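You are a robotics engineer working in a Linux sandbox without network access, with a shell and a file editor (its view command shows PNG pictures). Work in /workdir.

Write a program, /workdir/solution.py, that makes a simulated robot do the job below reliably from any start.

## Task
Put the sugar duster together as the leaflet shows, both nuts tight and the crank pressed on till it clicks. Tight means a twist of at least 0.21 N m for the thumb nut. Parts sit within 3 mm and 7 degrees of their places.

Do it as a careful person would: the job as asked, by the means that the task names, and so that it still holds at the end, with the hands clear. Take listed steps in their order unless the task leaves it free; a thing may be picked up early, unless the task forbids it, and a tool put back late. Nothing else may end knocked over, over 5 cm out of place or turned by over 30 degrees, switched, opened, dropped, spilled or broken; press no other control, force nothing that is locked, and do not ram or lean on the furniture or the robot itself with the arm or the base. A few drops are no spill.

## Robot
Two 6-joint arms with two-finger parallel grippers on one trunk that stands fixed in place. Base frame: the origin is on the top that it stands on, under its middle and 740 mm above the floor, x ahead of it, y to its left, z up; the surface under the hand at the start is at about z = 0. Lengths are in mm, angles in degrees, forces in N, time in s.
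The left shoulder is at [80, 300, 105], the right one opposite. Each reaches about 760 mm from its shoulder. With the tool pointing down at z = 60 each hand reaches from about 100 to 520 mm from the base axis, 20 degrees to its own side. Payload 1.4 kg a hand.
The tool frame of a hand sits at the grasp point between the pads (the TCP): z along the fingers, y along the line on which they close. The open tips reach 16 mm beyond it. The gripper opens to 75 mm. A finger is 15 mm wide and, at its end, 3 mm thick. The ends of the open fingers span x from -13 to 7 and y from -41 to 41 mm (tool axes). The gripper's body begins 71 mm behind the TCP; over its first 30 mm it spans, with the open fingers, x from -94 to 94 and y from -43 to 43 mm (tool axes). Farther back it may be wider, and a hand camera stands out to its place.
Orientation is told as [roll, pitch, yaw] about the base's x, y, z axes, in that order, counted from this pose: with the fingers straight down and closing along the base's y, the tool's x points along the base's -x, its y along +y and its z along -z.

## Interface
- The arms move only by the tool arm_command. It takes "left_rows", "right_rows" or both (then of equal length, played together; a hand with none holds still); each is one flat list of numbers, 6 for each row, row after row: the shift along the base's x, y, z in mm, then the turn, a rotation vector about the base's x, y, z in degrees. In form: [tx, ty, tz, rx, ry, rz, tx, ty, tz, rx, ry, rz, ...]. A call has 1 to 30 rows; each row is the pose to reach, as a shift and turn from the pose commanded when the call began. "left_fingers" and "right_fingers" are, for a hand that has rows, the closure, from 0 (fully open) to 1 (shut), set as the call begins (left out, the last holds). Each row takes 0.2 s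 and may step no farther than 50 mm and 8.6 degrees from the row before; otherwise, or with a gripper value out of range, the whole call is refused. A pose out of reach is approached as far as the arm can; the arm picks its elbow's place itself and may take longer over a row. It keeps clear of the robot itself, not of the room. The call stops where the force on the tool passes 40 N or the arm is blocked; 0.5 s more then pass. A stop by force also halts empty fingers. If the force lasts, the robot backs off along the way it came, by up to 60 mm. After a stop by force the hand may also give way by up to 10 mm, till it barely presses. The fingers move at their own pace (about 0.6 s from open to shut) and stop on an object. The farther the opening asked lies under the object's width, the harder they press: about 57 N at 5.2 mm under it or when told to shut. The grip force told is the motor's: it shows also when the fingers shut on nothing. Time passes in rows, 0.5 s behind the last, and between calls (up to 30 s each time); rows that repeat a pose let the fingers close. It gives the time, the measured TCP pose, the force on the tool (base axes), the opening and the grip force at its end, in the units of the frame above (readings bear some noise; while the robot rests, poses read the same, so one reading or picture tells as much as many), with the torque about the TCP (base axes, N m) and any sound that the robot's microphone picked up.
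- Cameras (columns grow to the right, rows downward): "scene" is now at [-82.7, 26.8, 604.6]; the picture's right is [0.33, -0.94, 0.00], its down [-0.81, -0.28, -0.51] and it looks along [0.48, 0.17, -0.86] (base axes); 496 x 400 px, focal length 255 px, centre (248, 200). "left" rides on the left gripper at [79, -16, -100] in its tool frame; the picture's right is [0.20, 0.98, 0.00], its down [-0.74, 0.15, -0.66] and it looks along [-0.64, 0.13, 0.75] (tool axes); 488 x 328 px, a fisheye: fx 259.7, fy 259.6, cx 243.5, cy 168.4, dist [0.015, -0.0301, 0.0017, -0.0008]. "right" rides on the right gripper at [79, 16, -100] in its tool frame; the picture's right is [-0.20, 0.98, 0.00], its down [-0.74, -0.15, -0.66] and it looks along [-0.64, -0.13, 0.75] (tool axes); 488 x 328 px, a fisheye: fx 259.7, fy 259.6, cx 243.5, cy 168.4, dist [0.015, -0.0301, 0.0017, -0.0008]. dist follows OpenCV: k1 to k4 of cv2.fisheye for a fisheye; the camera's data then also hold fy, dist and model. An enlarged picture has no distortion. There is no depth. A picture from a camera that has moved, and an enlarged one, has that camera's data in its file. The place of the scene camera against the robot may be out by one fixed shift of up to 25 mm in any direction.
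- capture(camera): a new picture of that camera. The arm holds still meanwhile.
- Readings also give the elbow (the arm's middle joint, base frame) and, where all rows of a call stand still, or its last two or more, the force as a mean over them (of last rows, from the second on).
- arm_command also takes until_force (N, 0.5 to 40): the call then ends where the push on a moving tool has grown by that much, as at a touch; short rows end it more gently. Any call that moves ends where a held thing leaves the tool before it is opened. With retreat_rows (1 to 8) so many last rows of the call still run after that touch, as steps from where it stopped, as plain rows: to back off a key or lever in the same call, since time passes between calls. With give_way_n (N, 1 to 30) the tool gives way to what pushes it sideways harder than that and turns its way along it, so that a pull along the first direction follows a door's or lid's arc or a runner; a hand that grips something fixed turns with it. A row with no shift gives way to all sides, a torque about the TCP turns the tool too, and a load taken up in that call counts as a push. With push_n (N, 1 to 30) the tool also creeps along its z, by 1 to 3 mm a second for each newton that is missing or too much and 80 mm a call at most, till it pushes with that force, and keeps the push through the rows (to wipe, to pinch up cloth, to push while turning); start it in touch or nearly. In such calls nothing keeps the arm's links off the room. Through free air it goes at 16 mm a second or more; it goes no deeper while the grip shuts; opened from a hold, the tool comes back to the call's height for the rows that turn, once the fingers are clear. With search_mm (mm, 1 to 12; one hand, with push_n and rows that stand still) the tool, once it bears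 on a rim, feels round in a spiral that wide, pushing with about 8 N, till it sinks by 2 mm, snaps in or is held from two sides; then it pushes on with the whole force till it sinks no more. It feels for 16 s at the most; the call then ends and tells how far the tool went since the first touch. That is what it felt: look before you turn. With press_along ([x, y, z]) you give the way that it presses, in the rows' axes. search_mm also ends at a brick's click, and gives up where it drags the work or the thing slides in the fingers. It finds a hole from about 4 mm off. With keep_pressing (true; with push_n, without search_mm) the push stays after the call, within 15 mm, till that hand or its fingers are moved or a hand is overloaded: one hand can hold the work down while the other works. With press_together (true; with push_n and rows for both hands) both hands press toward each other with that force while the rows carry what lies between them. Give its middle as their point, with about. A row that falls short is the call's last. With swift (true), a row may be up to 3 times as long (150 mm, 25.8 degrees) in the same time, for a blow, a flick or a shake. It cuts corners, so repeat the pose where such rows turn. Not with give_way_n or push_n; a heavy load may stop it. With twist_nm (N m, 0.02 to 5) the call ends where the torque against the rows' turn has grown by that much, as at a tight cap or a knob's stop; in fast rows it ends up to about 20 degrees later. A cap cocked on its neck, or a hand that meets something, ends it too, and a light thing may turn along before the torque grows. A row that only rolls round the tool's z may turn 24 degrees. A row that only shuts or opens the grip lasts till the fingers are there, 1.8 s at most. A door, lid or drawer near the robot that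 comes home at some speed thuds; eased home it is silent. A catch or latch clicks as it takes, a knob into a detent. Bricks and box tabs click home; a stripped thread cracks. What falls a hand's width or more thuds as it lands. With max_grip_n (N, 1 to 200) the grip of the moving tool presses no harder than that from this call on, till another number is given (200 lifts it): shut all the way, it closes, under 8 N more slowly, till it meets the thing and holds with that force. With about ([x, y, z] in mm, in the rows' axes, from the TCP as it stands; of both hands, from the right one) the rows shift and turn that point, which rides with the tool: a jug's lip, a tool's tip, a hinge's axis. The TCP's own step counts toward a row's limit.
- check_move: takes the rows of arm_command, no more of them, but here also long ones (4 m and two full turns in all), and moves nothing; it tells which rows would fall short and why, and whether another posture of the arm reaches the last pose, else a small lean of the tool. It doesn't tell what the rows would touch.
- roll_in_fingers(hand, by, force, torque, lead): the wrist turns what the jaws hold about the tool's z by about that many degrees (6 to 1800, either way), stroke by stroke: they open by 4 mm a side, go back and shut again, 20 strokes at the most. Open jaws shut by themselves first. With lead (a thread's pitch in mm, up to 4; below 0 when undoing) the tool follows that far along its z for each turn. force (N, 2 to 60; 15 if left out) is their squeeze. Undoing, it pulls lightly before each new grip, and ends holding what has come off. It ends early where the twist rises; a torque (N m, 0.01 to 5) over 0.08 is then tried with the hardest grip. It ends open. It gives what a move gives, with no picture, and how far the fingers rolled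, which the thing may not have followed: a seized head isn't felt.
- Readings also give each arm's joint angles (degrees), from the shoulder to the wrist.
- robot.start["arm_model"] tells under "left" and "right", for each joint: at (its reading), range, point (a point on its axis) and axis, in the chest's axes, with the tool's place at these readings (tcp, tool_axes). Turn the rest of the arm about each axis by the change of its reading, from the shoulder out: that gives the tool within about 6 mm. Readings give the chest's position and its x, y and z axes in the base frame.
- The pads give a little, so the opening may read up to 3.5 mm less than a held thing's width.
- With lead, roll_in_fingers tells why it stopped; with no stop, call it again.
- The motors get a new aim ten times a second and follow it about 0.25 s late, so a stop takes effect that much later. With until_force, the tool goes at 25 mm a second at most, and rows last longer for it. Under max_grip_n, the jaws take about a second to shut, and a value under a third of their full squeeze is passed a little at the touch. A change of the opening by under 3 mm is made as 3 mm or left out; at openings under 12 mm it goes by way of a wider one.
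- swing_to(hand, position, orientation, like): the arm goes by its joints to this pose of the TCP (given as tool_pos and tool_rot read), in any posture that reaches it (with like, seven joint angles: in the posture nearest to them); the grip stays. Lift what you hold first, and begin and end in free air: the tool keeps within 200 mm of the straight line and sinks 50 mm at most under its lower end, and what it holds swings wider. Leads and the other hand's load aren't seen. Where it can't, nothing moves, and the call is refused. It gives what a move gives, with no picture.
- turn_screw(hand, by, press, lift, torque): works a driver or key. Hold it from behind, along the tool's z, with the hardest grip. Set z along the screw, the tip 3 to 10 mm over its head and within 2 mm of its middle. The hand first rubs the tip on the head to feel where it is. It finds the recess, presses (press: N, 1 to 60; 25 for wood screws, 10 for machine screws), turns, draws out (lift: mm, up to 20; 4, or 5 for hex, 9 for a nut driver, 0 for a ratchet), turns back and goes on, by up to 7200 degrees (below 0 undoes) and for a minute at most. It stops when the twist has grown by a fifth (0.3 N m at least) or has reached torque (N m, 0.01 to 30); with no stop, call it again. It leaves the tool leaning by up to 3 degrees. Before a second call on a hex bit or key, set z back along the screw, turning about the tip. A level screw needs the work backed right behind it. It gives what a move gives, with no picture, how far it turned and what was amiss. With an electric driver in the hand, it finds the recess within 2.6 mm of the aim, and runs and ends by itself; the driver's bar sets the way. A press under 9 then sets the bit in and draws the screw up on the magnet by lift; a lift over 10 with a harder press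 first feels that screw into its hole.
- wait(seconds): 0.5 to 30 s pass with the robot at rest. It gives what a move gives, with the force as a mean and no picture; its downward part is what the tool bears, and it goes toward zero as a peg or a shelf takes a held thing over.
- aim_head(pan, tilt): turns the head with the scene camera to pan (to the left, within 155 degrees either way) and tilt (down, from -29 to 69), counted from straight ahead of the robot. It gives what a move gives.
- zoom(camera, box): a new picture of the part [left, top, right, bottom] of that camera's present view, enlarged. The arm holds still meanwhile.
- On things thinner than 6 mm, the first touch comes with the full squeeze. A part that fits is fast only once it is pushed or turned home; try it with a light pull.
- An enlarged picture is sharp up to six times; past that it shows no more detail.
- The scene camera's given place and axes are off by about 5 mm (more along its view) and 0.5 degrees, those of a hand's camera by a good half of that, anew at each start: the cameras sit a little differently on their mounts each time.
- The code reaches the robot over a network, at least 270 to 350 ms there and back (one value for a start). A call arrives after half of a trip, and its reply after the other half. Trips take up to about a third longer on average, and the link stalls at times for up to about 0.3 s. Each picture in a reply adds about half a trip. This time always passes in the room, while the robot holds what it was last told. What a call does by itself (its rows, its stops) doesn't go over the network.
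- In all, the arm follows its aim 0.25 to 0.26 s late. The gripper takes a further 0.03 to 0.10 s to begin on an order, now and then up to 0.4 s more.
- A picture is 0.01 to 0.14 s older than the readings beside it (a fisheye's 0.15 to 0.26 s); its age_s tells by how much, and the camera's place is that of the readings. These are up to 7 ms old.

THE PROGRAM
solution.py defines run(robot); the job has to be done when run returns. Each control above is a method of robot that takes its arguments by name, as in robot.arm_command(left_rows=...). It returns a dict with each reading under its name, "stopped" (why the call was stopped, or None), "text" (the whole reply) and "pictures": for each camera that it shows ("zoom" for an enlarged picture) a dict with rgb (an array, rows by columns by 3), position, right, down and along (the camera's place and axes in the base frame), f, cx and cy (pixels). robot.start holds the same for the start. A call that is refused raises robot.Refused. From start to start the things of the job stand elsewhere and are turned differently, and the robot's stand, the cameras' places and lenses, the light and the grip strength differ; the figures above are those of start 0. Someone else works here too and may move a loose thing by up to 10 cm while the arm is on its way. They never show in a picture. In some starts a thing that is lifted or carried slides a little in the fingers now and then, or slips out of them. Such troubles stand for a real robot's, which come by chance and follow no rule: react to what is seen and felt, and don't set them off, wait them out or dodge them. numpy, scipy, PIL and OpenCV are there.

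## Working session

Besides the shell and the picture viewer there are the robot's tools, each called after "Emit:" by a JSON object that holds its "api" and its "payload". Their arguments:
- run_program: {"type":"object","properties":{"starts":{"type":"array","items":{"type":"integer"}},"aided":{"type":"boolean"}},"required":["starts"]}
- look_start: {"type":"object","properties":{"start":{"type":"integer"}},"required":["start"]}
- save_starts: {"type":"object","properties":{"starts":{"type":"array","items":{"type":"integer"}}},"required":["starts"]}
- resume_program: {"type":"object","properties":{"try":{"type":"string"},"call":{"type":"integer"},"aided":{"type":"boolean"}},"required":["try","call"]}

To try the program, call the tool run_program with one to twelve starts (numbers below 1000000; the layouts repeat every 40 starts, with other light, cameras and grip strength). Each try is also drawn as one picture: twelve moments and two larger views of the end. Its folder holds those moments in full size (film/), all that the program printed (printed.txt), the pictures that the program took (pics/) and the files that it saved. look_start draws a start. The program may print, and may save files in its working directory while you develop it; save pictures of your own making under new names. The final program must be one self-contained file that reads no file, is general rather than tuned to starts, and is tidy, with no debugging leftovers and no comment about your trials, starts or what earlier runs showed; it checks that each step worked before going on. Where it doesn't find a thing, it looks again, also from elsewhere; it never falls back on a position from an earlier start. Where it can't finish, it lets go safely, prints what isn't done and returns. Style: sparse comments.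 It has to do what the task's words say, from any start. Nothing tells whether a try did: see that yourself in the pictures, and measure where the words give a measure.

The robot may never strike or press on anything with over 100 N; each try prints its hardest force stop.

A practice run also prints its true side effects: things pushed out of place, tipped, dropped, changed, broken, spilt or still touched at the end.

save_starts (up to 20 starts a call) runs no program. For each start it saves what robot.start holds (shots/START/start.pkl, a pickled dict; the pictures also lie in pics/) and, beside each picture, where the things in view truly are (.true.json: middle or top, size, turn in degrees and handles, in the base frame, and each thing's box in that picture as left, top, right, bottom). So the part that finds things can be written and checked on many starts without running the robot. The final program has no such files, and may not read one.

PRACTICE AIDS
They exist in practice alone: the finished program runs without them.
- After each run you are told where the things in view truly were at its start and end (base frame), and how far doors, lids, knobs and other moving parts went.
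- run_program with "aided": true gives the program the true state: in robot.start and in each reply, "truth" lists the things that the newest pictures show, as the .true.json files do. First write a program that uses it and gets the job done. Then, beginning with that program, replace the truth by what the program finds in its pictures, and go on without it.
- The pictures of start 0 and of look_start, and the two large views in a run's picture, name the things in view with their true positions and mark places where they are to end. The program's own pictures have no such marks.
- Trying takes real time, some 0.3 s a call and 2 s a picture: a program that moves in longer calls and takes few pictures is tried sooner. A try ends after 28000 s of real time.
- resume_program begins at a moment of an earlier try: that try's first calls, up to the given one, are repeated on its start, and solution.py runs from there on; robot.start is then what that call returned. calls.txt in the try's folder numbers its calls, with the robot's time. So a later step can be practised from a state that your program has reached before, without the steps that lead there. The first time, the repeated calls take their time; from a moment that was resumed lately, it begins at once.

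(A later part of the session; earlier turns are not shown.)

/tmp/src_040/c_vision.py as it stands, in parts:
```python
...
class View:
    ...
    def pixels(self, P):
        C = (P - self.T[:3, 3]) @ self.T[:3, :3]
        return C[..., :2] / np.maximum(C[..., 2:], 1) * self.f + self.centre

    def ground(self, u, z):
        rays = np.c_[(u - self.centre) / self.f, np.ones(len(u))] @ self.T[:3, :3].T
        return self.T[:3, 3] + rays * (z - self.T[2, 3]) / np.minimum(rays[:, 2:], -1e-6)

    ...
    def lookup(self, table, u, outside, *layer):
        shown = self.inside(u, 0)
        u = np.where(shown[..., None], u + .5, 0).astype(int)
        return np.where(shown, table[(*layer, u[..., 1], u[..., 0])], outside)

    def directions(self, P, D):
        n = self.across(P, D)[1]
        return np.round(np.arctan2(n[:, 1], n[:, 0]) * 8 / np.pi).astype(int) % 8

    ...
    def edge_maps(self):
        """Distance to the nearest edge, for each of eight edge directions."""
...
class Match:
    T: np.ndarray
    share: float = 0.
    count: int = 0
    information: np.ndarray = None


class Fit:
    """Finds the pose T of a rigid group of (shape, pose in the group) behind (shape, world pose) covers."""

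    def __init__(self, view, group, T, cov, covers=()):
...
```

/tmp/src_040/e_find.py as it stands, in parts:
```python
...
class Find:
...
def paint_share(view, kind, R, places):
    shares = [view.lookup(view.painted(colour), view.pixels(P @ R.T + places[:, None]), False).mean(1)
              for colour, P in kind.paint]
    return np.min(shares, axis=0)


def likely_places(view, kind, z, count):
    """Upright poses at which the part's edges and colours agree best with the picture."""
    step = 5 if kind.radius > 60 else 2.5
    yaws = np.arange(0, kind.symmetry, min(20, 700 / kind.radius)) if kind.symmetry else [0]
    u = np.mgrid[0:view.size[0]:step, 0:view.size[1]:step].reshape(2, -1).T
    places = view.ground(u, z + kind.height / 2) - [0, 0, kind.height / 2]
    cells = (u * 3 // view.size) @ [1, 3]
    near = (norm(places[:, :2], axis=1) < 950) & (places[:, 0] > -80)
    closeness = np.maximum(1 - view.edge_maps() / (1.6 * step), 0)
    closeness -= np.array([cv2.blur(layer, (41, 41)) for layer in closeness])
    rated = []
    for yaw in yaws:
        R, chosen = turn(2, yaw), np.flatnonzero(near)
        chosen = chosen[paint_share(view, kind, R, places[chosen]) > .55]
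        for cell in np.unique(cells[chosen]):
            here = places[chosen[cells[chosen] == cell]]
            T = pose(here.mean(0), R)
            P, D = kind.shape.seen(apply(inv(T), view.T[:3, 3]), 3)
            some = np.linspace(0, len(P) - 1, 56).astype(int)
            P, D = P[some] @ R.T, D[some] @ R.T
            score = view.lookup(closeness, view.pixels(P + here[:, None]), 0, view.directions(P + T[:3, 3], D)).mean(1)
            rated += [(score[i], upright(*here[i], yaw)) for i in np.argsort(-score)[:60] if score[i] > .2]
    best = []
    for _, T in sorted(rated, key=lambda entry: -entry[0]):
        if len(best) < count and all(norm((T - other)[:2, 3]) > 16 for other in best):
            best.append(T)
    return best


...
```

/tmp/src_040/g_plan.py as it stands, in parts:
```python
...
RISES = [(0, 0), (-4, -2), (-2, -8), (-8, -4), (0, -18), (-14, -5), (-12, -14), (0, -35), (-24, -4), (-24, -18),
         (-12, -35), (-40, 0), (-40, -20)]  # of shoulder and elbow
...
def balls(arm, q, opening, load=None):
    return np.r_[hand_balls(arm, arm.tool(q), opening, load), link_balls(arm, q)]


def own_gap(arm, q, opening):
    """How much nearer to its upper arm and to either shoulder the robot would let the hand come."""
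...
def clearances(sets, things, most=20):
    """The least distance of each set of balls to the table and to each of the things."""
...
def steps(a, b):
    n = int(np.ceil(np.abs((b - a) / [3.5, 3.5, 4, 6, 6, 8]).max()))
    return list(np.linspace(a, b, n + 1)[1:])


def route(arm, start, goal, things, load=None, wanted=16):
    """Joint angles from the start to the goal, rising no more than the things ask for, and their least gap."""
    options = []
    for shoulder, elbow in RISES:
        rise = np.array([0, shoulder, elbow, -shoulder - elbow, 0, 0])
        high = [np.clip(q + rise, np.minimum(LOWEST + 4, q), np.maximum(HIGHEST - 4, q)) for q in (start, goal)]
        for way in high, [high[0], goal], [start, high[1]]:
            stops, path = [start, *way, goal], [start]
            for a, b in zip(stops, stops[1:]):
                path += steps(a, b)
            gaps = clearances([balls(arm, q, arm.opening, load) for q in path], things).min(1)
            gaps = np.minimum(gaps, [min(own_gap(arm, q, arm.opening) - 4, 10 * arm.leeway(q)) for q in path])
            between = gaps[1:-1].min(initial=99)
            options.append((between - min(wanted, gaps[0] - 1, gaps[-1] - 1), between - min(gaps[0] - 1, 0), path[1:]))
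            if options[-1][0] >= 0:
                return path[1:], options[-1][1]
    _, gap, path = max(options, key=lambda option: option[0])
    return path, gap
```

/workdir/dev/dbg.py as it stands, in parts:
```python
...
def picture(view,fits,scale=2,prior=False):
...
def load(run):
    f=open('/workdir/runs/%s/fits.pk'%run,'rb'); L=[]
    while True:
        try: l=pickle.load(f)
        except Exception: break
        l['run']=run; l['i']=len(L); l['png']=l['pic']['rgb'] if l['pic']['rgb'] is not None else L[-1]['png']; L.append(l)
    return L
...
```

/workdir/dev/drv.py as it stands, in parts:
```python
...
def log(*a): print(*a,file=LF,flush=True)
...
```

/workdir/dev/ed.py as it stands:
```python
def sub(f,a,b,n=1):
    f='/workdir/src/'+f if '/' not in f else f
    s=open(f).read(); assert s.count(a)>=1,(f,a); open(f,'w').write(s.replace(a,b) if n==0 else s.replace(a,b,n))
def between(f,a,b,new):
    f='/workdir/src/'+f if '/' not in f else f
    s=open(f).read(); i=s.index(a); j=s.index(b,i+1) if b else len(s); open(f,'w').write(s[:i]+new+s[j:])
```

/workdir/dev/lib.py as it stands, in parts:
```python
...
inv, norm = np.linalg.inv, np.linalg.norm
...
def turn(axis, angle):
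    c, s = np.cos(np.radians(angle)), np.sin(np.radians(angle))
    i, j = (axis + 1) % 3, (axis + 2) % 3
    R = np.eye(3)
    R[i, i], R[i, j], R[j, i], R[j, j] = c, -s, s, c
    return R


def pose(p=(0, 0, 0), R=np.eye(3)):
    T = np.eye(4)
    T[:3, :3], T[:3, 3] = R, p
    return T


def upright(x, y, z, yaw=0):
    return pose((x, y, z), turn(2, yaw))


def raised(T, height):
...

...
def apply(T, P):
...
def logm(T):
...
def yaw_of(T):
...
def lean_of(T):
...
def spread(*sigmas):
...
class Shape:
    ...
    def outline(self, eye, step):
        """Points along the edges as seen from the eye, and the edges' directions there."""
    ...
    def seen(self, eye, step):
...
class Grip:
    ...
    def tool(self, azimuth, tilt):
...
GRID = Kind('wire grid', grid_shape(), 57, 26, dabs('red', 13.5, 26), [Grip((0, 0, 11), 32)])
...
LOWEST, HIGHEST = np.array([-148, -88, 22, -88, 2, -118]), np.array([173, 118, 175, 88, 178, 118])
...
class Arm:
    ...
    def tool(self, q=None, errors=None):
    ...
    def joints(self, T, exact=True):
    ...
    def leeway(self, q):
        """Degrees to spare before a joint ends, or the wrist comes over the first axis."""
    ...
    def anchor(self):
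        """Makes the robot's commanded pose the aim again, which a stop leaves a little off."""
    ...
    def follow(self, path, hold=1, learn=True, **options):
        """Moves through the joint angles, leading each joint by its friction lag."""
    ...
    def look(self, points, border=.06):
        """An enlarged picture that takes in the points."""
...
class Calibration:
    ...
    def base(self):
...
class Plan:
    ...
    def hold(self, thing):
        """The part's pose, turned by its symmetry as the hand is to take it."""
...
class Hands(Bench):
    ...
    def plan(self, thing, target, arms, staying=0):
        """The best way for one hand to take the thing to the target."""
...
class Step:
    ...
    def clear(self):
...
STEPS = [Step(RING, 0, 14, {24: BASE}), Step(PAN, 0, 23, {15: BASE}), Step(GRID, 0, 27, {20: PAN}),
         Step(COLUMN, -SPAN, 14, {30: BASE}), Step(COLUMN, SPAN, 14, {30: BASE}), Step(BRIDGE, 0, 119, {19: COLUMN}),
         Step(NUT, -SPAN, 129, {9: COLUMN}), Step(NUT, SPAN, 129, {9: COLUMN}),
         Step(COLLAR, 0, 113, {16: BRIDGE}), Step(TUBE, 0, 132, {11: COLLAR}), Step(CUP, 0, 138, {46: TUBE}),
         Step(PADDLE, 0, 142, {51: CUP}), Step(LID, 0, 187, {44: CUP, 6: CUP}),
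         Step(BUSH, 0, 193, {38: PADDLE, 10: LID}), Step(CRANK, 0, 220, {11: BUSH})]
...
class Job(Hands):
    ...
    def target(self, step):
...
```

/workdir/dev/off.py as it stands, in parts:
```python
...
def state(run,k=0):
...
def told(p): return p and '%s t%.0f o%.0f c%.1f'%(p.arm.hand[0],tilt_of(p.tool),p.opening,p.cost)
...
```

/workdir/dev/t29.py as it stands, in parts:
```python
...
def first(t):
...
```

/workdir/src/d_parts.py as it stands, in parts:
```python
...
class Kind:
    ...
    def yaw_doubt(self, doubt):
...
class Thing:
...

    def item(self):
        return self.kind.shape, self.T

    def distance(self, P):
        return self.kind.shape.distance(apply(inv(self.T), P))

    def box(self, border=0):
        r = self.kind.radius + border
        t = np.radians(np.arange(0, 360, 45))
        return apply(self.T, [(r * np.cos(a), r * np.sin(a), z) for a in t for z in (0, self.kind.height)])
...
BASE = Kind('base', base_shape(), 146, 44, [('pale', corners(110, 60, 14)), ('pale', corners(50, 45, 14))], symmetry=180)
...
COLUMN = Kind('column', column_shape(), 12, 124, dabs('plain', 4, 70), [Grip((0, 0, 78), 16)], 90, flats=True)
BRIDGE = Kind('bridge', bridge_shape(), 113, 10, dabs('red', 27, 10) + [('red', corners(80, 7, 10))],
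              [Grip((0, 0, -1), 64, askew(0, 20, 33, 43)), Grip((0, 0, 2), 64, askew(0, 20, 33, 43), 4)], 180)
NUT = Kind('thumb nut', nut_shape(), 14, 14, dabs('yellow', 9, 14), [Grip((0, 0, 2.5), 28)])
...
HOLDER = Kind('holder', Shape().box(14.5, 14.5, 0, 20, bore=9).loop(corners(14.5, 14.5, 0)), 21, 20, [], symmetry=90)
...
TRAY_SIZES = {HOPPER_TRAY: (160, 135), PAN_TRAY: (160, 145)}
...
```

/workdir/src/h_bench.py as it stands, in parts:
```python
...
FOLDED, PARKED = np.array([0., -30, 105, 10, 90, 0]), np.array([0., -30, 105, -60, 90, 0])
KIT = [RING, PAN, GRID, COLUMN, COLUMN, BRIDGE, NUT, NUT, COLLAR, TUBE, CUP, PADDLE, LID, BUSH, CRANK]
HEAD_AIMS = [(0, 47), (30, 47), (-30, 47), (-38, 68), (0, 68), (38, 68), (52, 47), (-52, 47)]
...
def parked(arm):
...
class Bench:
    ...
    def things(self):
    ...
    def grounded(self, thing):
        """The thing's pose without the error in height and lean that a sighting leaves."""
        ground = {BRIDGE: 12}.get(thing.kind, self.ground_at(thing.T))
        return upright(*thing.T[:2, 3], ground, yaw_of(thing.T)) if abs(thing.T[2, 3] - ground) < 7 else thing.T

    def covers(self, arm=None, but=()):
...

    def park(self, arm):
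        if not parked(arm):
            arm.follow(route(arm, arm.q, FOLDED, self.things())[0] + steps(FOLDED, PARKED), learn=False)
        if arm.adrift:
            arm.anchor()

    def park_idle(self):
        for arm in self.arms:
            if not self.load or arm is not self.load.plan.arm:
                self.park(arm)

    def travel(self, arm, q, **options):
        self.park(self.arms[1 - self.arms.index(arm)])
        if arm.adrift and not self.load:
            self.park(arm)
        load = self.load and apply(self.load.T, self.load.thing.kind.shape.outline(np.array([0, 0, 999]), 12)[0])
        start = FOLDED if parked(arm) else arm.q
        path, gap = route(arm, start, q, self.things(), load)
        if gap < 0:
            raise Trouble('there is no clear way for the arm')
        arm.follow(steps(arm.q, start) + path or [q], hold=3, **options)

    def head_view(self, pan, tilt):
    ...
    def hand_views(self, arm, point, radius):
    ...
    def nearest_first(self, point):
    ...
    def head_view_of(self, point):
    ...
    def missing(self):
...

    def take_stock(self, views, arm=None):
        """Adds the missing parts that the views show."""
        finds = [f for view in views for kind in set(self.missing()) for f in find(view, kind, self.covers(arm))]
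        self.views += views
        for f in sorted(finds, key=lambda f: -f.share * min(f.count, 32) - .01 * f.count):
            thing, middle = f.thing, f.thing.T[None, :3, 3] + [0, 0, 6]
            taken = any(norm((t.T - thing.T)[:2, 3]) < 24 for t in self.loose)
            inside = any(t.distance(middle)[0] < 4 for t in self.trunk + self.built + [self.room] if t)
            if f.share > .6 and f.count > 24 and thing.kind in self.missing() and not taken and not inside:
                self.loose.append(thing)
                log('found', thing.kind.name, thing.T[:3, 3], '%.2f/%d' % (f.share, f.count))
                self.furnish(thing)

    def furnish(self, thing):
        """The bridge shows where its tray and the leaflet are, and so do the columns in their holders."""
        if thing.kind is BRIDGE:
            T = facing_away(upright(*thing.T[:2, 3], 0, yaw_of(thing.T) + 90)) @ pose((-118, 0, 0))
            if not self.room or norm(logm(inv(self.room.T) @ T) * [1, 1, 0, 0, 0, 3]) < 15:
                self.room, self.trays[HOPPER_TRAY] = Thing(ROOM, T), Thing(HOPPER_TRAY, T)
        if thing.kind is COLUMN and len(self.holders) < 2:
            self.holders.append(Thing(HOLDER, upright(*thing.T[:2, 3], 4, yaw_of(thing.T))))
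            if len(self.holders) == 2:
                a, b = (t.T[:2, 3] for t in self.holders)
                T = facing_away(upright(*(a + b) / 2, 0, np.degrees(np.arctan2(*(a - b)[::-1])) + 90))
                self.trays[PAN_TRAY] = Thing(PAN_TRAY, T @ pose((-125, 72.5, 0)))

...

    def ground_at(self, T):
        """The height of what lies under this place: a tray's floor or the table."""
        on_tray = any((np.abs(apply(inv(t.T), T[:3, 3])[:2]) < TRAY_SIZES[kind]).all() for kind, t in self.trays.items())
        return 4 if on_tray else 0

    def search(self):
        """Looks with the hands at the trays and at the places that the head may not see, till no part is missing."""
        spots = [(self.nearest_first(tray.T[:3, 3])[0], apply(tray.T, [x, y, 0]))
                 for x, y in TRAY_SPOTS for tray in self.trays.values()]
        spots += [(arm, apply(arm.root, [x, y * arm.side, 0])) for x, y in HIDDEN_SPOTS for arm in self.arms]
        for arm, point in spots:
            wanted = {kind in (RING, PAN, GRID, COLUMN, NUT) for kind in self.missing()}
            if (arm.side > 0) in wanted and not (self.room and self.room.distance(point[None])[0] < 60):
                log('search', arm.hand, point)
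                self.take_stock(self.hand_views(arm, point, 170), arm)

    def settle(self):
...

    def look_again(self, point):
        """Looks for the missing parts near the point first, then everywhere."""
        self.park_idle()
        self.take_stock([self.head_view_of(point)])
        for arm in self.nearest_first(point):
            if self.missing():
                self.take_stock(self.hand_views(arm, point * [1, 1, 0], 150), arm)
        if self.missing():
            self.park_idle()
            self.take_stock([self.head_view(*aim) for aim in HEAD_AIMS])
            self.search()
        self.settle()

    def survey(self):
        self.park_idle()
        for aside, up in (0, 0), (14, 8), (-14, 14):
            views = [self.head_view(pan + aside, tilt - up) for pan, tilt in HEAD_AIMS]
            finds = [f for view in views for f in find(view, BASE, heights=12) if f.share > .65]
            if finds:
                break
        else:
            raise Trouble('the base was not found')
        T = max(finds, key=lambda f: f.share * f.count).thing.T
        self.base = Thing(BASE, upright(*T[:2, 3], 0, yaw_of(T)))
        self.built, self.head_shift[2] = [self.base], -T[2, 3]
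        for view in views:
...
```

View /workdir/m1.png

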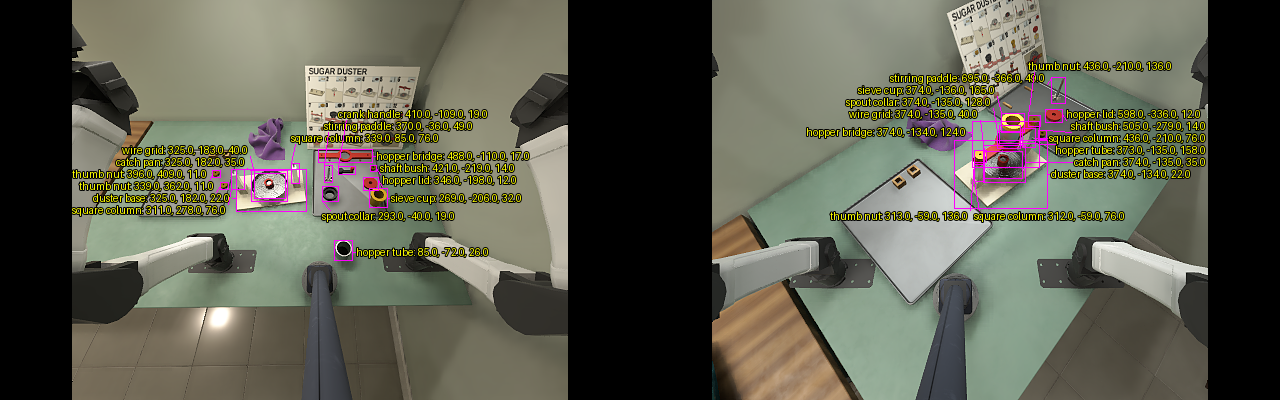

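```bash
cd /workdir; ls shots | tr '\n' ' '; ls shots/3 shots/3/pics; python3 - <<'E'
import json,glob,numpy as np
np.set_printoptions(precision=0,suppress=True,linewidth=200)
for s in range(20):
    T={}
    for f in glob.glob('shots/%d/pics/*.true.json'%s):
        d=json.load(open(f)); L=d if isinstance(d,list) else d.get('things',d)
        for t in L: T[(t['name'],tuple(t.get('centre',t.get('top',[0,0,0]))))]=t
    if s==3: print(sorted({k[0] for k in T})); print(list(T.values())[0])
    short={'duster base':'base','hopper bridge':'brg','stirring paddle':'pad','crank handle':'crk','shaft bush':'bsh','hopper lid':'lid','sieve cup':'cup','hopper tube':'tub','spout collar':'col','catch pan':'pan','wire grid':'grd','bearing ring':'rng','square column':'C','thumb nut':'N'}
    print(s,' '.join('%s %d,%d'%(short[n],c[0],c[1])+('/%d'%t['yaw'] if n in('duster base','hopper bridge') else '') for m in short for (n,c),t in T.items() if n==m))
E
grep -v nudge runs/042_start52/log.txt | grep -B3 -A8 "TROUBLE" | cut -c1-150 | head -60
```

```text
0 1 10 11 12 13 14 15 16 17 18 19 2 3 4 5 6 7 8 9 shots/3:
pics
start.pkl

shots/3/pics:
000_left.json
000_left.png
000_left.true.json
000_right.json
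000_right.png
000_right.true.json
000_scene.json
000_scene.png
000_scene.true.json
0 base 325,182/-82 brg 488,-110/-90 pad 370,-36 crk 410,-109 bsh 421,-219 lid 346,-198 cup 269,-206 tub 85,-72 col 293,-40 pan 281,547 grd 448,550 C 495,445 N 339,362 N 396,409
1 base 346,91/-98 brg 488,-210/-90 pad 361,-126 crk 427,-180 bsh 356,-278 lid 343,-203 cup 254,-250 tub 145,-144 col 164,-352 pan 292,450 grd 448,450 rng 272,264 C 495,345 C 495,290 N 325,320 N 368,310
2 base 321,183/-102 brg 488,-110/-90 pad 419,-53 crk 416,-184 bsh 360,-181 lid 335,-110 cup 161,-74 tub 241,-156 col 258,-25 pan 276,547 grd 448,550 C 495,445 N 327,387 N 426,409
['bearing ring', 'catch pan', 'crank handle', 'duster base', 'hopper bridge', 'hopper lid', 'hopper tube', 'shaft bush', 'sieve cup', 'spout collar', 'square column', 'stirring paddle', 'thumb nut', 'wire grid']
{'name': 'duster base', 'centre': [353.0, 97.0, 22.0], 'size': [250.0, 150.0, 44.0], 'yaw': -89.0, 'tilt': 0, 'foot_top_z': [0.0, 44.0], 'box': [-41, -94, 196, 134]}
3 base 353,97/-89 brg 488,-210/-90 pad 352,-97 crk 407,-156 bsh 425,-279 lid 333,-198 cup 103,-130 tub 177,-322 col 304,-379 pan 300,431 grd 453,451 rng 170,285 C 501,346 C 502,291 N 332,320 N 445,362
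4 base 373,-40/175 brg 488,-310/-90 pad 333,-207 crk 405,-409 bsh 321,-460 lid 317,-399 cup 146,-227 tub 136,-415 col 258,-225 pan 292,350 grd 448,350 rng 138,154 C 495,245 C 495,190 N 349,194 N 411,230
5 base 374,-134/-51 brg 706,-228/-45 pad 695,-366 crk 545,-257 bsh 505,-279 lid 598,-336 cup 437,-438 tub 642,-518 pan 100,100 grd 211,211 rng 94,-71 C 318,170 C 357,131 N 216,32 N 252,60
6 base 376,-213/-108 brg 488,-510/-90 pad 419,-465 crk 412,-548 bsh 323,-577 lid 335,-510 cup 107,-634 tub 97,-495 col 257,-555 pan 292,150 grd 448,150 rng 174,55 C 495,45 C 495,-10 N 341,8 N 434,46
7 base 390,173/178 brg 488,-110/-90 pad 335,-25 crk 395,-108 bsh 295,14 lid 335,-110 cup 132,-176 tub 114,-92 col 236,-52 pan 283,529 grd 439,539 rng 300,391 C 492,437 N 361,353 N 402,441
8 base 344,93/-92 brg 488,-210/-90 pad 235,-110 crk 300,-110 bsh 390,-246 lid 335,-210 cup 258,-295 tub 258,-210 col 124,-141 pan 292,450 grd 448,450 C 495,345 C 495,290 N 330,286 N 338,343
9 base 369,190/21 brg 488,-110/-90 pad 334,-44 crk 409,-85 bsh 417,-189 lid 335,-110 cup 132,-37 tub 145,-195 col 258,-25 pan 293,553 grd 449,543 rng 220,393 C 489,435 C 485,380 N 359,419 N 420,420
10 base 380,93/-139 brg 488,-210/-90 pad 362,-123 crk 404,-242 bsh 424,-144 lid 326,-205 cup 234,-303 tub 93,-136 col 258,-125 pan 292,450 grd 448,450 rng 169,368 C 495,345 C 495,290 N 347,295 N 455,350
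11 base 326,188/-77 brg 488,-110/-90 pad 364,-8 crk 410,-109 bsh 362,-198 lid 351,-137 cup 287,-268 tub 122,-157 col 136,-29 pan 292,550 grd 447,560 rng 150,548 C 495,445 N 340,405 N 428,409
12 base 395,-209/156 brg 488,-510/-90 pad 367,-398 crk 410,-509 bsh 430,-614 lid 335,-510 cup 257,-547 tub 76,-552 col 150,-429 pan 267,173 grd 423,155 rng 263,39 C 468,49 C 467,-6 N 349,-15 N 344,53
13 base 286,144/-93 brg 438,-160/-90 pad 318,-47 crk 371,-171 bsh 319,-235 lid 285,-160 cup 223,-320 tub 121,-129 col 29,-111 pan 246,500 grd 402,510 rng 118,425 C 456,408 C 459,353 N 320,387 N 388,402
14 base 299,74/-87 brg 488,-210/-90 pad 335,-125 crk 407,-226 bsh 370,-292 lid 335,-210 cup 291,-370 tub 67,-118 col 258,-125 pan 292,450 grd 448,450 rng 181,304 C 495,345 C 495,290 N 399,352 N 375,299
15 base 346,-217/176 brg 438,-560/-90 pad 363,-492 crk 360,-559 bsh 288,-709 lid 282,-638 cup 47,-520 tub 43,-673 col 215,-515 pan 242,100 grd 398,100 rng 127,-2 C 445,-5 C 445,-60 N 281,-11 N 295,-63
16 base 354,178/-98 brg 488,-110/-90 pad 350,5 crk 410,-109 bsh 405,-259 lid 344,-81 cup 144,-140 tub 258,-110 col 234,-27 pan 299,538 grd 455,538 rng 106,494 C 501,432 C 501,377 N 331,408 N 386,437
17 base 362,-180/-174 brg 488,-510/-90 pad 351,-589 crk 410,-509 bsh 359,-657 lid 335,-510 cup 52,-571 tub 142,-526 col 124,-426 pan 298,163 grd 442,137 rng 265,13 C 494,46 C 491,-9 N 439,34 N 370,23
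18 base 373,187/-148 brg 488,-110/-90 pad 400,-39 crk 323,-20 bsh 324,-230 lid 335,-110 cup 127,-98 tub 258,-110 col 258,-25 pan 292,550 grd 448,550 rng 123,414 C 495,445 C 495,390 N 342,400 N 343,449
19 base 349,85/-86 brg 488,-210/-90 pad 335,-125 crk 397,-169 bsh 406,-258 lid 316,-226 cup 242,-211 tub 138,-184 col 258,-125 pan 299,442 grd 455,447 C 505,343 C 507,288 N 460,332 N 389,315
  at grip [-0.3  -0.16 -0.18  0.03 -0.84  0.04]
  opening 29.6 32
  load 0.66/1363 [ 0.8  -0.12  0.56  0.55 -1.05 -0.  ]
TROUBLE there is no clear way for the arm 418.3
  load 0.67/1438 [ 0.04  0.03 -0.1  -0.17  0.01  0.  ]
  put down [-2.35 -0.36 -0.66  0.02  0.59 -0.3 ]
  spot wire grid 0.78/1675 [ 1.16  1.11  0.43  0.11  0.4  -0.  ]
follow base 0.86/442 [ 0.39  1.32 -0.73 -0.   -0.2  -0.16]
  spot wire grid 0.82/982 [-0.2  -1.44 -0.28  0.11 -0.12 -0.  ]
  tray 0.81/157 [-0.94 -0.91 -0.15 -0.    0.   -0.26]
wire grid left cost 3.0 tilt 27 50 452.5
  spot wire grid 0.73/1715 [ 0.33  0.03 -0.09  0.06 -0.02 -0.  ]
--
DONE column
CHECKPOINT column 643.3
  spot bridge 0.36/313 [-10.09   0.54   1.11   0.03  -0.03   0.59]
TROUBLE the bridge is not where it was seen 661.9
follow base 0.75/976 [ 0.79  0.48 -0.15 -0.03 -0.15 -0.17]
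found bridge [ 505.94 -511.67    2.53] 0.83/149
  spot bridge 0.40/312 [-10.56   3.74   1.27   0.03  -0.03   0.36]
TROUBLE the bridge is not where it was seen 688.5
follow base 0.74/976 [ 0.75  0.51 -0.13 -0.03 -0.15 -0.19]
found bridge [ 497.09 -505.47   12.01] 0.83/149
  spot bridge 0.76/307 [-7.63  3.01  0.36  0.01  0.1  -0.06]
  spot lid 0.96/24 [-5.53 -2.46  1.8  -0.01 -0.03 -0.  ]
  spot crank 0.86/111 [ 5.82 -2.86  0.99 -0.   -0.    1.42]
  spot bush 0.70/33 [-0.64 -1.78  0.76  0.   -0.    0.  ]
  spot paddle 0.00/0 [ 0.  0.  0.  0.  0. -0.]
  tray 0.85/121 [ 3.53  1.16 -0.02  0.   -0.    0.16]
```

```bash
cd /workdir; cp -r src /tmp/src_042; cat > solution.py <<'E'
import time
def run(robot):
    open('/workdir/dev/stop.txt').read()
    t=time.time(); print(time.strftime('%X'))
    robot.wait(seconds=20); print(time.strftime('%X'))
E
```

```text
(no output)
```

Emit:
{"api": "run_program", "payload": {"starts": [0], "aided": true}}

```text
start 0: the program ran to its end; ended at 21 s after 1 calls; force stops 0; side effects: none; picture: runs/043_start0/film.png
truly, at the start (base frame, mm): duster base middle [325.0, 182.0, 22.0], turned -82.0 degrees; catch pan middle [281.0, 547.0, 16.0], turned -149.0 degrees; wire grid middle [448.0, 550.0, 17.0], turned -90.0 degrees; hopper bridge middle [488.0, -110.0, 17.0], turned -90.0 degrees; square column middle [495.0, 445.0, 66.0], turned -90.0 degrees; spout collar middle [293.0, -40.0, 19.0], turned -40.0 degrees; hopper tube middle [85.0, -72.0, 26.0], turned -3.0 degrees; sieve cup middle [269.0, -206.0, 32.0], turned 77.0 degrees; stirring paddle middle [370.0, -36.0, 49.0], turned 116.0 degrees; hopper lid middle [346.0, -198.0, 12.0], turned -6.0 degrees; shaft bush middle [421.0, -219.0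, 14.0], turned 152.0 degrees; thumb nut middle [339.0, 362.0, 11.0], turned -135.0 degrees; thumb nut middle [396.0, 409.0, 11.0], turned 28.0 degrees; crank handle middle [410.0, -109.0, 19.0], turned -90.0 degrees; hopper tray middle [370.0, -110.0, 7.0], turned -90.0 degrees; pan tray middle [370.0, 490.0, 12.0], turned -90.0 degrees
truly, at the end (base frame, mm): duster base middle [325.0, 182.0, 22.0], turned -82.0 degrees; catch pan middle [281.0, 547.0, 16.0], turned -149.0 degrees; wire grid middle [448.0, 550.0, 17.0], turned -90.0 degrees; hopper bridge middle [488.0, -110.0, 17.0], turned -90.0 degrees; square column middle [495.0, 445.0, 66.0], turned -90.0 degrees; spout collar middle [293.0, -40.0, 19.0], turned -40.0 degrees; hopper tube middle [85.0, -72.0, 26.0], turned -3.0 degrees; sieve cup middle [269.0, -206.0, 32.0], turned 77.0 degrees; stirring paddle middle [370.0, -36.0, 49.0], turned 116.0 degrees; hopper lid middle [346.0, -198.0, 12.0], turned -6.0 degrees; shaft bush middle [421.0, -219.0, 14.0], turned 152.0 degrees; thumb nut middle [339.0, 362.0, 11.0], turned -135.0 degrees; thumb nut middle [396.0, 409.0, 11.0], turned 28.0 degrees; crank handle middle [410.0, -109.0, 19.0], turned -90.0 degrees; hopper tray middle [370.0, -110.0, 7.0], turned -90.0 degrees; pan tray middle [370.0, 490.0, 12.0], turned -90.0 degrees
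22:54:33
22:54:48
```

Emit:
{"api": "run_program", "payload": {"starts": [1], "aided": true}}

```text
start 1: the program ran to its end; ended at 21 s after 1 calls; force stops 0; side effects: none; picture: runs/044_start1/film.png
truly, at the start (base frame, mm): duster base middle [346.0, 91.0, 22.0], turned -98.0 degrees; bearing ring middle [272.0, 264.0, 9.0], turned -169.0 degrees; catch pan middle [292.0, 450.0, 16.0], turned -90.0 degrees; wire grid middle [448.0, 450.0, 17.0], turned -90.0 degrees; hopper bridge middle [488.0, -210.0, 17.0], turned -90.0 degrees; square column middle [495.0, 345.0, 66.0], turned -90.0 degrees; square column middle [495.0, 290.0, 66.0], turned -90.0 degrees; spout collar middle [164.0, -352.0, 15.0], turned -79.0 degrees; hopper tube middle [145.0, -144.0, 26.0], turned 131.0 degrees; sieve cup middle [254.0, -250.0, 32.0], turned -13.0 degrees; stirring paddle middle [361.0, -126.0, 49.0], turned -126.0 degrees; hopper lid middle [343.0, -203.0, 12.0], turned 125.0 degrees; shaft bush middle [356.0, -278.0, 14.0], turned -178.0 degrees; thumb nut middle [325.0, 320.0, 11.0], turned -90.0 degrees; thumb nut middle [368.0, 310.0, 11.0], turned 107.0 degrees; crank handle middle [427.0, -180.0, 19.0], turned 86.0 degrees
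truly, at the end (base frame, mm): duster base middle [346.0, 91.0, 22.0], turned -98.0 degrees; bearing ring middle [272.0, 264.0, 9.0], turned -169.0 degrees; catch pan middle [292.0, 450.0, 16.0], turned -90.0 degrees; wire grid middle [448.0, 450.0, 17.0], turned -90.0 degrees; hopper bridge middle [488.0, -210.0, 17.0], turned -90.0 degrees; square column middle [495.0, 345.0, 66.0], turned -90.0 degrees; square column middle [495.0, 290.0, 66.0], turned -90.0 degrees; spout collar middle [164.0, -352.0, 15.0], turned -79.0 degrees; hopper tube middle [145.0, -144.0, 26.0], turned 131.0 degrees; sieve cup middle [254.0, -250.0, 32.0], turned -13.0 degrees; stirring paddle middle [361.0, -126.0, 49.0], turned -126.0 degrees; hopper lid middle [343.0, -203.0, 12.0], turned 125.0 degrees; shaft bush middle [356.0, -278.0, 14.0], turned -178.0 degrees; thumb nut middle [325.0, 320.0, 11.0], turned -90.0 degrees; thumb nut middle [368.0, 310.0, 11.0], turned 107.0 degrees; crank handle middle [427.0, -180.0, 19.0], turned 86.0 degrees
22:55:28
22:55:45
```

```bash
cd /workdir; for s in 42 57; do ls -l --time-style=+%T runs/042_start$s/ck_* | awk '{print $6,$7}' | sed 's/runs.*ck_//;s/.pkl//' | sort | tr '\n' ';'; echo; grep CHECKP runs/042_start$s/log.txt | cut -c12- | tr '\n' ';'; echo; tail -1 runs/042_start$s/calls.txt; grep -c zoom runs/042_start$s/calls.txt; cat runs/042_start$s/printed.txt; done; ls runs/042_start44/pics | wc -l
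python3 - <<'E'
import re,glob,collections
names=['column','bridge','spout collar','hopper tube','sieve cup','paddle','lid','bush','catch pan']
for f in sorted(glob.glob('/workdir/runs/042_*/log.txt')):
    L=open(f).read().split('\n'); out=[]
    for a,b in zip(L,L[1:]):
        m=[re.match(r'  ([a-z ]+) (\d\.\d\d)/(\d+)',x) for x in (a,b)]
        if all(m) and m[0][1]==m[1][1] and m[0][1] in names and float(m[0][2])<=.5 and (float(m[1][2])<=.5 or int(m[1][3])<=30): out.append('%s %s/%s'%m[1].groups())
    print(f[-10:-8],out[:8])
E
```

```text
20:38:12 177.9;20:38:34 193.2;20:40:27 249.6;20:42:06 306.1;20:43:47 356.9;20:45:55 409.0;20:50:10 500.0;20:55:56 613.9;21:05:42 935.0;21:18:47 1255.4;21:20:25 1317.3;21:21:49 1367.0;21:23:45 1423.4;21:25:51 1477.7;21:27:52 1537.5;21:30:26 1597.3;21:33:05 1657.3;
survey 177.9;uncover 193.2;bearing ring 249.6;catch pan 306.1;wire grid 356.9;column 409.0;column 500.0;bridge 613.9;thumb nut 935.0;thumb nut 1255.4;spout collar 1317.3;hopper tube 1367.0;sieve cup 1423.4;paddle 1477.7;lid 1537.5;bush 1597.3;crank 1657.3;
831 1759.3 s arm_command
190
all done
cpu 125 mem 298
20:38:11 166.1;20:38:28 178.8;20:40:02 225.8;20:41:28 272.3;20:43:18 339.8;20:45:49 407.2;20:48:36 478.3;20:50:54 534.2;21:01:04 833.1;21:14:36 1176.2;21:16:03 1233.7;21:17:25 1280.6;21:19:27 1342.4;21:21:27 1403.0;21:22:57 1460.7;21:28:08 1548.7;21:30:17 1601.3;
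survey 166.1;uncover 178.8;bearing ring 225.8;catch pan 272.3;wire grid 339.8;column 407.2;column 478.3;bridge 534.2;thumb nut 833.1;thumb nut 1176.2;spout collar 1233.7;hopper tube 1280.6;sieve cup 1342.4;paddle 1403.0;lid 1460.7;bush 1548.7;crank 1601.3;
785 1640.8 s arm_command
179
all done
cpu 122 mem 318
498
40 []
42 []
43 ['column 0.46/57']
44 []
45 []
47 ['column 0.50/54', 'column 0.47/68']
48 []
52 ['column 0.00/0', 'column 0.60/25', 'column 0.00/0']
53 ['column 0.43/60']
57 []
58 ['hopper tube 0.06/179', 'hopper tube 0.21/165', 'hopper tube 0.27/162', 'hopper tube 0.23/162', 'hopper tube 0.27/135', 'hopper tube 0.18/140', 'hopper tube 0.24/151', 'hopper tube 0.17/131']
59 []
```

```bash
cd /workdir; cat > /tmp/e.py <<'E'
exec(open('/workdir/dev/ed.py').read())
# ---- route
between('g_plan.py','def route(',None,'''def route(arm, start, goal, things, opening, load=None, wanted=16):
    """Joint angles from the start to the goal that rise no more than the things ask for, or None."""
    options = []
    for shoulder, elbow in RISES:
        rise = np.array([0, shoulder, elbow, -shoulder - elbow, 0, 0])
        high = [np.clip(q + rise, np.minimum(LOWEST + 4, q), np.maximum(HIGHEST - 4, q)) for q in (start, goal)]
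        for way in high, [high[0], goal], [start, high[1]]:
            stops, path = [start, *way, goal], [start]
            for a, b in zip(stops, stops[1:]):
                path += steps(a, b)
            gaps = np.c_[clearances([balls(arm, q, opening, load) for q in path], things),
                         [(own_gap(arm, q, opening) - 4, 10 * arm.leeway(q)) for q in path]]
            easing = np.outer(np.arange(len(path)) - 1, [2.5] * (len(things) + 1) + [0, 0]) - 1
            needed = np.minimum(wanted, np.minimum(gaps[0] + easing, gaps[-1] + easing[::-1]))
            slack = (gaps - needed)[1:-1].min(initial=99)
            if (gaps[1:-1] >= np.minimum(gaps[0] - 1, 0)).all():
                if slack >= 0:
                    return path[1:]
                options.append((slack, path[1:]))
    return max(options, key=lambda option: option[0], default=(0, None))[1]


''')
between('h_bench.py','    def park(self, arm):','    def park_idle','''    def park(self, arm):
        if not parked(arm):
            path = route(arm, arm.q, FOLDED, self.things(), arm.opening) or steps(arm.q, FOLDED)
            arm.follow(path + steps(FOLDED, PARKED), learn=False)
        if arm.adrift:
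            arm.anchor()

''')
sub('h_bench.py','''        path, gap = route(arm, start, q, self.things(), load)
        if gap < 0:''','''        path = route(arm, start, q, self.things(), options.get('opening', arm.opening), load)
        if path is None:''')
E
python3 /tmp/e.py; ./build.sh; cat > /tmp/a.py <<'E'
exec(open('/workdir/dev/off.py').read())
job=state('042_start52',3); print([t.kind.name for t in job.built])
S=pickle.load(open('/workdir/runs/042_start52/sends.pkl','rb'))
s=[s for s in S if s['t']<418.4][-1]; arm=job.arms[s['hand']=='right']; arm.q=s['q']; arm.opening=s['opening']; print(s['t'],s['q'])
thing=[t for t in job.loose if t.kind is GRID][0]; step=STEPS[2]; p=job.plan(thing,job.target(step),[arm]); print(told(p),thing.T[:3,3],job.base.T[:3,3])
job.loose.remove(thing); LT=inv(arm.tool())@raised(p.hold(thing),32); print(logm(inv(LT)@inv(p.tool))); LT=inv(p.tool)
load=apply(LT,GRID.shape.outline(np.array([0,0,999]),12)[0]); q=arm.joints(raised(p.seat,step.clear()+2)@inv(LT)); print(q)
names=['table']+[t.kind.name for t in job.things()]
for x in (arm.q,q):
    g=clearances([balls(arm,x,30,load)],job.things())[0]; print([(n,round(v,1)) for n,v in zip(names,g) if v<20],own_gap(arm,x,30),arm.leeway(x))
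path=route(arm,arm.q,q,job.things(),30,load); print(path and len(path))
for x in path or []:
    g=clearances([balls(arm,x,30,load)],job.things())[0]; print(x,[(n,round(v,1)) for n,v in zip(names,g) if v<20],own_gap(arm,x,30),arm.leeway(x))
E
python3 /tmp/a.py;  grep -v nudge runs/042_start52/log.txt | grep -B8 "TROUBLE there" | cut -c1-150
```

```text
['base', 'bearing ring', 'catch pan']
418.3 [ 21.51  14.54 103.71  37.59  90.89   4.61]
l t27 o50 c2.4 [430.12 158.71   6.24] [ 323.63 -185.1     0.88]
[ 1.33 -5.55 -2.5  -0.29  0.74 -0.18]
[61.67 54.42 33.42 66.68 92.59  7.17]
[] 99 50.41046821340102
[('catch pan', np.float64(18.9))] 158.96037967017043 11.415000636369705
26
[ 21.51  11.04 102.46  42.34  90.89   4.61] [] 99 45.66046821340102
[ 21.51   7.54 101.21  47.09  90.89   4.61] [] 99 40.91046821340102
[21.51  4.04 99.96 51.84 90.89  4.61] [] 99 36.16046821340102
[21.51  0.54 98.71 56.59 90.89  4.61] [] 99 31.410468213401018
[23.74  2.75 94.8  58.11 90.99  4.75] [] 99 29.887664423767625
[25.98  4.97 90.9  59.64 91.08  4.9 ] [] 99 28.36486063413424
[28.21  7.19 86.99 61.16 91.17  5.04] [] 99 26.842056844500846
[30.44  9.4  83.09 62.68 91.27  5.18] [] 99 25.31925305486746
[32.67 11.62 79.18 64.2  91.36  5.32] [] 99 23.796449265234074
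[34.9  13.83 75.28 65.73 91.46  5.46] [] 99 22.273645475600674
[37.13 16.05 71.37 67.25 91.55  5.61] [] 99 20.750841685967288
[39.36 18.26 67.47 68.77 91.65  5.75] [] 99 19.228037896333902
[41.59 20.48 63.56 70.29 91.74  5.89] [] 99 17.705234106700516
[43.82 22.7  59.66 71.82 91.83  6.03] [] 99 16.182430317067116
[46.06 24.91 55.75 73.34 91.93  6.18] [] 99 14.65962652743373
[48.29 27.13 51.85 74.86 92.02  6.32] [] 99 13.136822737800344
[50.52 29.34 47.94 76.39 92.12  6.46] [] 99 11.614018948166944
[52.75 31.56 44.04 77.91 92.21  6.6 ] [] 99 10.091215158533558
[54.98 33.77 40.13 79.43 92.31  6.74] [] 99 8.568411368900172
[57.21 35.99 36.23 80.95 92.4   6.89] [] 113.79830378775938 7.045607579266772
[59.44 38.2  32.32 82.48 92.5   7.03] [] 109.14238994558772 5.522803789633386
[61.67 40.42 28.42 84.   92.59  7.17] [] 104.50299913182661 4.0
[61.67 43.92 29.67 79.67 92.59  7.17] [] 118.12715833050538 7.6650006363697045
[61.67 47.42 30.92 75.34 92.59  7.17] [] 131.79485177851598 8.915000636369705
[61.67 50.92 32.17 71.01 92.59  7.17] [] 145.42715831310363 10.165000636369705
[61.67 54.42 33.42 66.68 92.59  7.17] [('catch pan', np.float64(18.9))] 158.96037967017043 11.415000636369705
CHECKPOINT catch pan 389.2
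  spot wire grid 0.80/874 [-0.23 -3.95 -2.41  0.11  0.08  0.  ]
  tray 0.87/142 [-3.   -2.01 -0.19 -0.    0.    0.33]
wire grid left cost 2.5 tilt 27 50 402.5
  spot wire grid 0.71/1811 [ 0.64 -0.63  0.02  0.1   0.01  0.  ]
  at grip [-0.3  -0.16 -0.18  0.03 -0.84  0.04]
  opening 29.6 32
  load 0.66/1363 [ 0.8  -0.12  0.56  0.55 -1.05 -0.  ]
TROUBLE there is no clear way for the arm 418.3
```

```bash
cd /workdir; cat > /tmp/e.py <<'E'
exec(open('/workdir/dev/ed.py').read())
sub('c_vision.py','''    information: np.ndarray = None
''','''    information: np.ndarray = None

    def found(self, share=.5, count=30):
        return self.share > share and self.count > count
''')
sub('d_parts.py','''    def item(self):
        return self.kind.shape, self.T
''','''    def item(self):
        return self.kind.shape, self.T

    def middle(self):
        return apply(self.T, [0, 0, self.kind.height / 2])

    def tumbled(self):
        return lean_of(self.T) > 6
''')
between('e_find.py','def likely_places(',None,'''def headings(kind):
    return [turn(2, yaw) for yaw in (np.arange(0, kind.symmetry, min(20, 700 / kind.radius)) if kind.symmetry else [0])]


def tumbles(kind):
    """The ways in which a part may have come to rest after a fall."""
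    if kind.symmetry >= 180:
        return headings(kind)
    leans = (25, 50, 75, 95) if kind.height > kind.radius * .9 else (22,)
    return headings(kind) + [turn(2, yaw) @ turn(1, lean) for lean in leans
                             for yaw in np.arange(0, 360, min(1500 / lean, 1200 / kind.height))]


def likely_poses(view, kind, turns, level, count, step=2.5):
    """Poses with the part's middle at the level at which its edges and colours agree best with the picture."""
    step *= 2 if kind.radius > 60 else 1
    u = np.mgrid[0:view.size[0]:step, 0:view.size[1]:step].reshape(2, -1).T
    middles, cells = view.ground(u, level), (u * 3 // view.size) @ [1, 3]
    near = np.flatnonzero((norm(middles[:, :2], axis=1) < 950) & (middles[:, 0] > -80))
    closeness = np.maximum(1 - view.edge_maps() / (1.6 * step), 0)
    closeness -= np.array([cv2.blur(layer, (41, 41)) for layer in closeness])
    rated = []
    for R in turns:
        places = middles - R[:, 2] * kind.height / 2
        chosen = near[paint_share(view, kind, R, places[near]) > .55]
        for cell in np.unique(cells[chosen]):
            here = places[chosen[cells[chosen] == cell]]
            T = pose(here.mean(0), R)
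            P, D = kind.shape.seen(apply(inv(T), view.T[:3, 3]), 3)
            some = np.linspace(0, len(P) - 1, 56).astype(int)
            P, D = P[some] @ R.T, D[some] @ R.T
            score = view.lookup(closeness, view.pixels(P + here[:, None]), 0, view.directions(P + T[:3, 3], D)).mean(1)
            rated += [(score[i], Thing(kind, pose(here[i], R))) for i in np.argsort(-score)[:60] if score[i] > .2]
    best = []
    for _, thing in sorted(rated, key=lambda entry: -entry[0]):
        if len(best) < count and all(norm(thing.middle() - other.middle()) > 16 for other in best):
            best.append(thing)
    return [thing.T for thing in best]


def likely_places(view, kind, z, count):
    return likely_poses(view, kind, headings(kind), z + kind.height / 2, count)


def confirmed(view, kind, matches):
    return [Find(Thing(kind, m.T), view, m.share, m.count) for m in matches
            if m.share > .45 and paint_share(view, kind, m.T[:3, :3], m.T[None, :3, 3])[0] > .55]


def find(view, kind, levels, covers=(), heights=.5, holder=False):
    """The parts of this kind that stand upright in the view, at one of the levels."""
    group, doubt = [(kind.shape, pose())] + [(HOLDER.shape, pose())] * holder, 2 + kind.radius / 20
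    cov = spread(doubt, doubt, heights, .15, .15, min(12, 450 / kind.radius) if kind.symmetry else .01)
    places = [T for z in levels for T in likely_places(view, kind, z, 5 if kind in (NUT, COLUMN) else 3)]
    return confirmed(view, kind, [Fit(view, group, T, cov, covers).best(.8, 2) for T in places])


def fit_freely(view, thing, covers, doubt=1.):
    """Fits a part that may lie in any way near its pose, most in doubt along the line of sight."""
    kind, middle = thing.kind, pose((0, 0, thing.kind.height / 2))
    sight = apply(inv(thing.T @ middle), view.T[:3, 3])
    cov = spread(4, 4, 4, 9, 9, kind.yaw_doubt(9))
    cov[:3, :3] += 100 * np.outer(sight, sight) / (sight @ sight)
    match = Fit(view, [(kind.shape, inv(middle))], thing.T @ middle, doubt ** 2 * cov, covers).best(.8, 4)
    match.T = match.T @ inv(middle)
    return match


def find_fallen(view, kind, levels, covers):
    poses = [T for z in levels for T in likely_poses(view, kind, tumbles(kind), z + min(kind.radius, kind.height / 2), 4, 3.5)]
    return confirmed(view, kind, [fit_freely(view, Thing(kind, T), covers) for T in poses])


''')
sub('h_bench.py','''        ground = {BRIDGE: 12}.get(thing.kind, self.ground_at(thing.T))
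        return upright(*thing.T[:2, 3], ground, yaw_of(thing.T)) if abs(thing.T[2, 3] - ground) < 7 else thing.T
''','''        ground = self.ground_at(thing.T, thing.kind)
        if thing.tumbled() or abs(thing.T[2, 3] - ground) > 7:
            return thing.T
        return upright(*thing.T[:2, 3], ground, yaw_of(thing.T))
''')
between('h_bench.py','    def take_stock(','    def furnish','''    def fits_in(self, thing):
        """Whether a find is a missing part, at a place that nothing else takes up."""
        middle = thing.middle()
        return (thing.kind in self.missing() and all(norm((t.middle() - middle)[:2]) > 24 for t in self.loose)
                and all(t.distance(middle[None])[0] > 4 for t in self.trunk + self.built + [self.room] if t))

    def take_stock(self, views, arm=None):
        """Adds the missing parts that stand in the views."""
        finds = []
        for view, kind in itertools.product(views, set(self.missing())):
            levels = [2.5] * bool(self.room or kind is not BRIDGE) + [13] * bool(self.last or kind is BRIDGE)
            finds += find(view, kind, levels, self.covers(arm), holder=kind is COLUMN and len(self.holders) < 2)
        self.views += views
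        for f in sorted(finds, key=Find.doubt):
            thing = f.thing
            standing = abs(thing.T[2, 3] - self.ground_at(thing.T, thing.kind)) < 5
            if f.share > .6 and f.count > 24 and standing and self.fits_in(thing):
                self.loose.append(thing)
                log('found', thing.kind.name, thing.T[:3, 3], '%.2f/%d' % (f.share, f.count))
                self.furnish(thing)

    def fallen(self, views, arm=None):
        """What may be missing parts that lie or lean in the views, on the table or on the assembly, the likeliest first."""
        levels = [3, 27] + [self.built[-1].box()[:, 2].max() - 8] * (len(self.built) > KIT.index(BRIDGE) + 1)
        finds = [f for view in views for kind in set(self.missing()) for f in find_fallen(view, kind, levels, self.covers(arm))]
        for f in sorted(finds, key=Find.doubt)[:6]:
            log('  fallen?', f.thing.kind.name, f.thing.middle(), lean_of(f.thing.T), '%.2f/%d' % (f.share, f.count), self.fits_in(f.thing))
        return [f.thing for f in sorted(finds, key=Find.doubt) if f.count > 24 and self.fits_in(f.thing)]

    def inspect(self, arm, thing):
        """Takes a close look at a part that may lie in any way, and tells whether it is there."""
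        view = arm.look(thing.box(14), .03)
        for doubt in 1, .4:
            match = fit_freely(view, thing, self.covers(arm, [thing]), doubt)
            log('  inspect', thing.kind.name, '%.2f/%d' % (match.share, match.count), logm(inv(thing.T) @ match.T))
            if not match.found(.5 if doubt == 1 else .62, 90):
                return False
            thing = Thing(thing.kind, match.T)
        return thing

    def look_at(self, arm, point):
        """Looks with a hand for the missing parts round the point, however they lie."""
        views = self.hand_views(arm, point, 150)
        self.take_stock(views, arm)
        for thing in self.fallen(views, arm)[:4]:
            thing = self.fits_in(thing) and self.inspect(arm, thing)
            if thing and self.fits_in(thing):
                self.loose.append(thing)
                log('found', thing.kind.name, thing.T[:3, 3], 'lean', lean_of(thing.T))

''')
sub('e_find.py','''    count: int


def paint''','''    count: int

    def doubt(self):
        return -self.share * min(self.count, 32) - .01 * self.count


def paint''')
between('h_bench.py','    def ground_at(','    def search','''    def ground_at(self, T, kind=None):
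        """The height at which a part stands at this place: on the base, a tray or the table, the bridge on its rests."""
        if (np.abs(apply(inv(self.base.T), T[:3, 3])[:2]) < (125, 75)).all():
            return 14
        if kind is BRIDGE and (not self.room or (np.abs(apply(inv(self.room.T), T[:3, 3])[:2] - (118, 0)) < (20, 45)).all()):
            return 12
        on_tray = any((np.abs(apply(inv(t.T), T[:3, 3])[:2]) < TRAY_SIZES[sort]).all() for sort, t in self.trays.items())
        return 4 if on_tray else 0

''')
between('h_bench.py','    def look_again(','    def survey','''    def look_again(self, point):
        """Looks for the missing parts near the point first, then everywhere."""
        self.park_idle()
        self.take_stock([self.head_view_of(point)])
        for arm in self.nearest_first(point):
            if self.missing():
                self.look_at(arm, point * [1, 1, .4])
        if self.missing():
            self.park_idle()
            views = [self.head_view(*aim) for aim in HEAD_AIMS]
            self.take_stock(views)
            for thing in self.fallen(views)[:4]:
                if self.fits_in(thing):
                    self.look_at(self.nearest_first(thing.middle())[0], thing.middle())
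        if self.tries % 2 == 0:
            self.search()
        self.settle()

''')
sub('h_bench.py','find(view, BASE, heights=12)','find(view, BASE, [0], heights=12)')
E
python3 /tmp/e.py; grep -n "COLUMN: \[4\]\|levels" src/*.py | head
```

```text
src/e_find.py:69:def find(view, kind, levels, covers=(), heights=.5, holder=False):
src/e_find.py:70:    """The parts of this kind that stand upright in the view, at one of the levels."""
src/e_find.py:73:    places = [T for z in levels for T in likely_places(view, kind, z, 5 if kind in (NUT, COLUMN) else 3)]
src/e_find.py:88:def find_fallen(view, kind, levels, covers):
src/e_find.py:89:    poses = [T for z in levels for T in likely_poses(view, kind, tumbles(kind), z + min(kind.radius, kind.height / 2), 4, 3.5)]
src/h_bench.py:179:            levels = [2.5] * bool(self.room or kind is not BRIDGE) + [13] * bool(self.last or kind is BRIDGE)
src/h_bench.py:180:            finds += find(view, kind, levels, self.covers(arm), holder=kind is COLUMN and len(self.holders) < 2)
src/h_bench.py:192:        levels = [3, 27] + [self.built[-1].box()[:, 2].max() - 8] * (len(self.built) > KIT.index(BRIDGE) + 1)
src/h_bench.py:193:        finds = [f for view in views for kind in set(self.missing()) for f in find_fallen(view, kind, levels, self.covers(arm))]
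```

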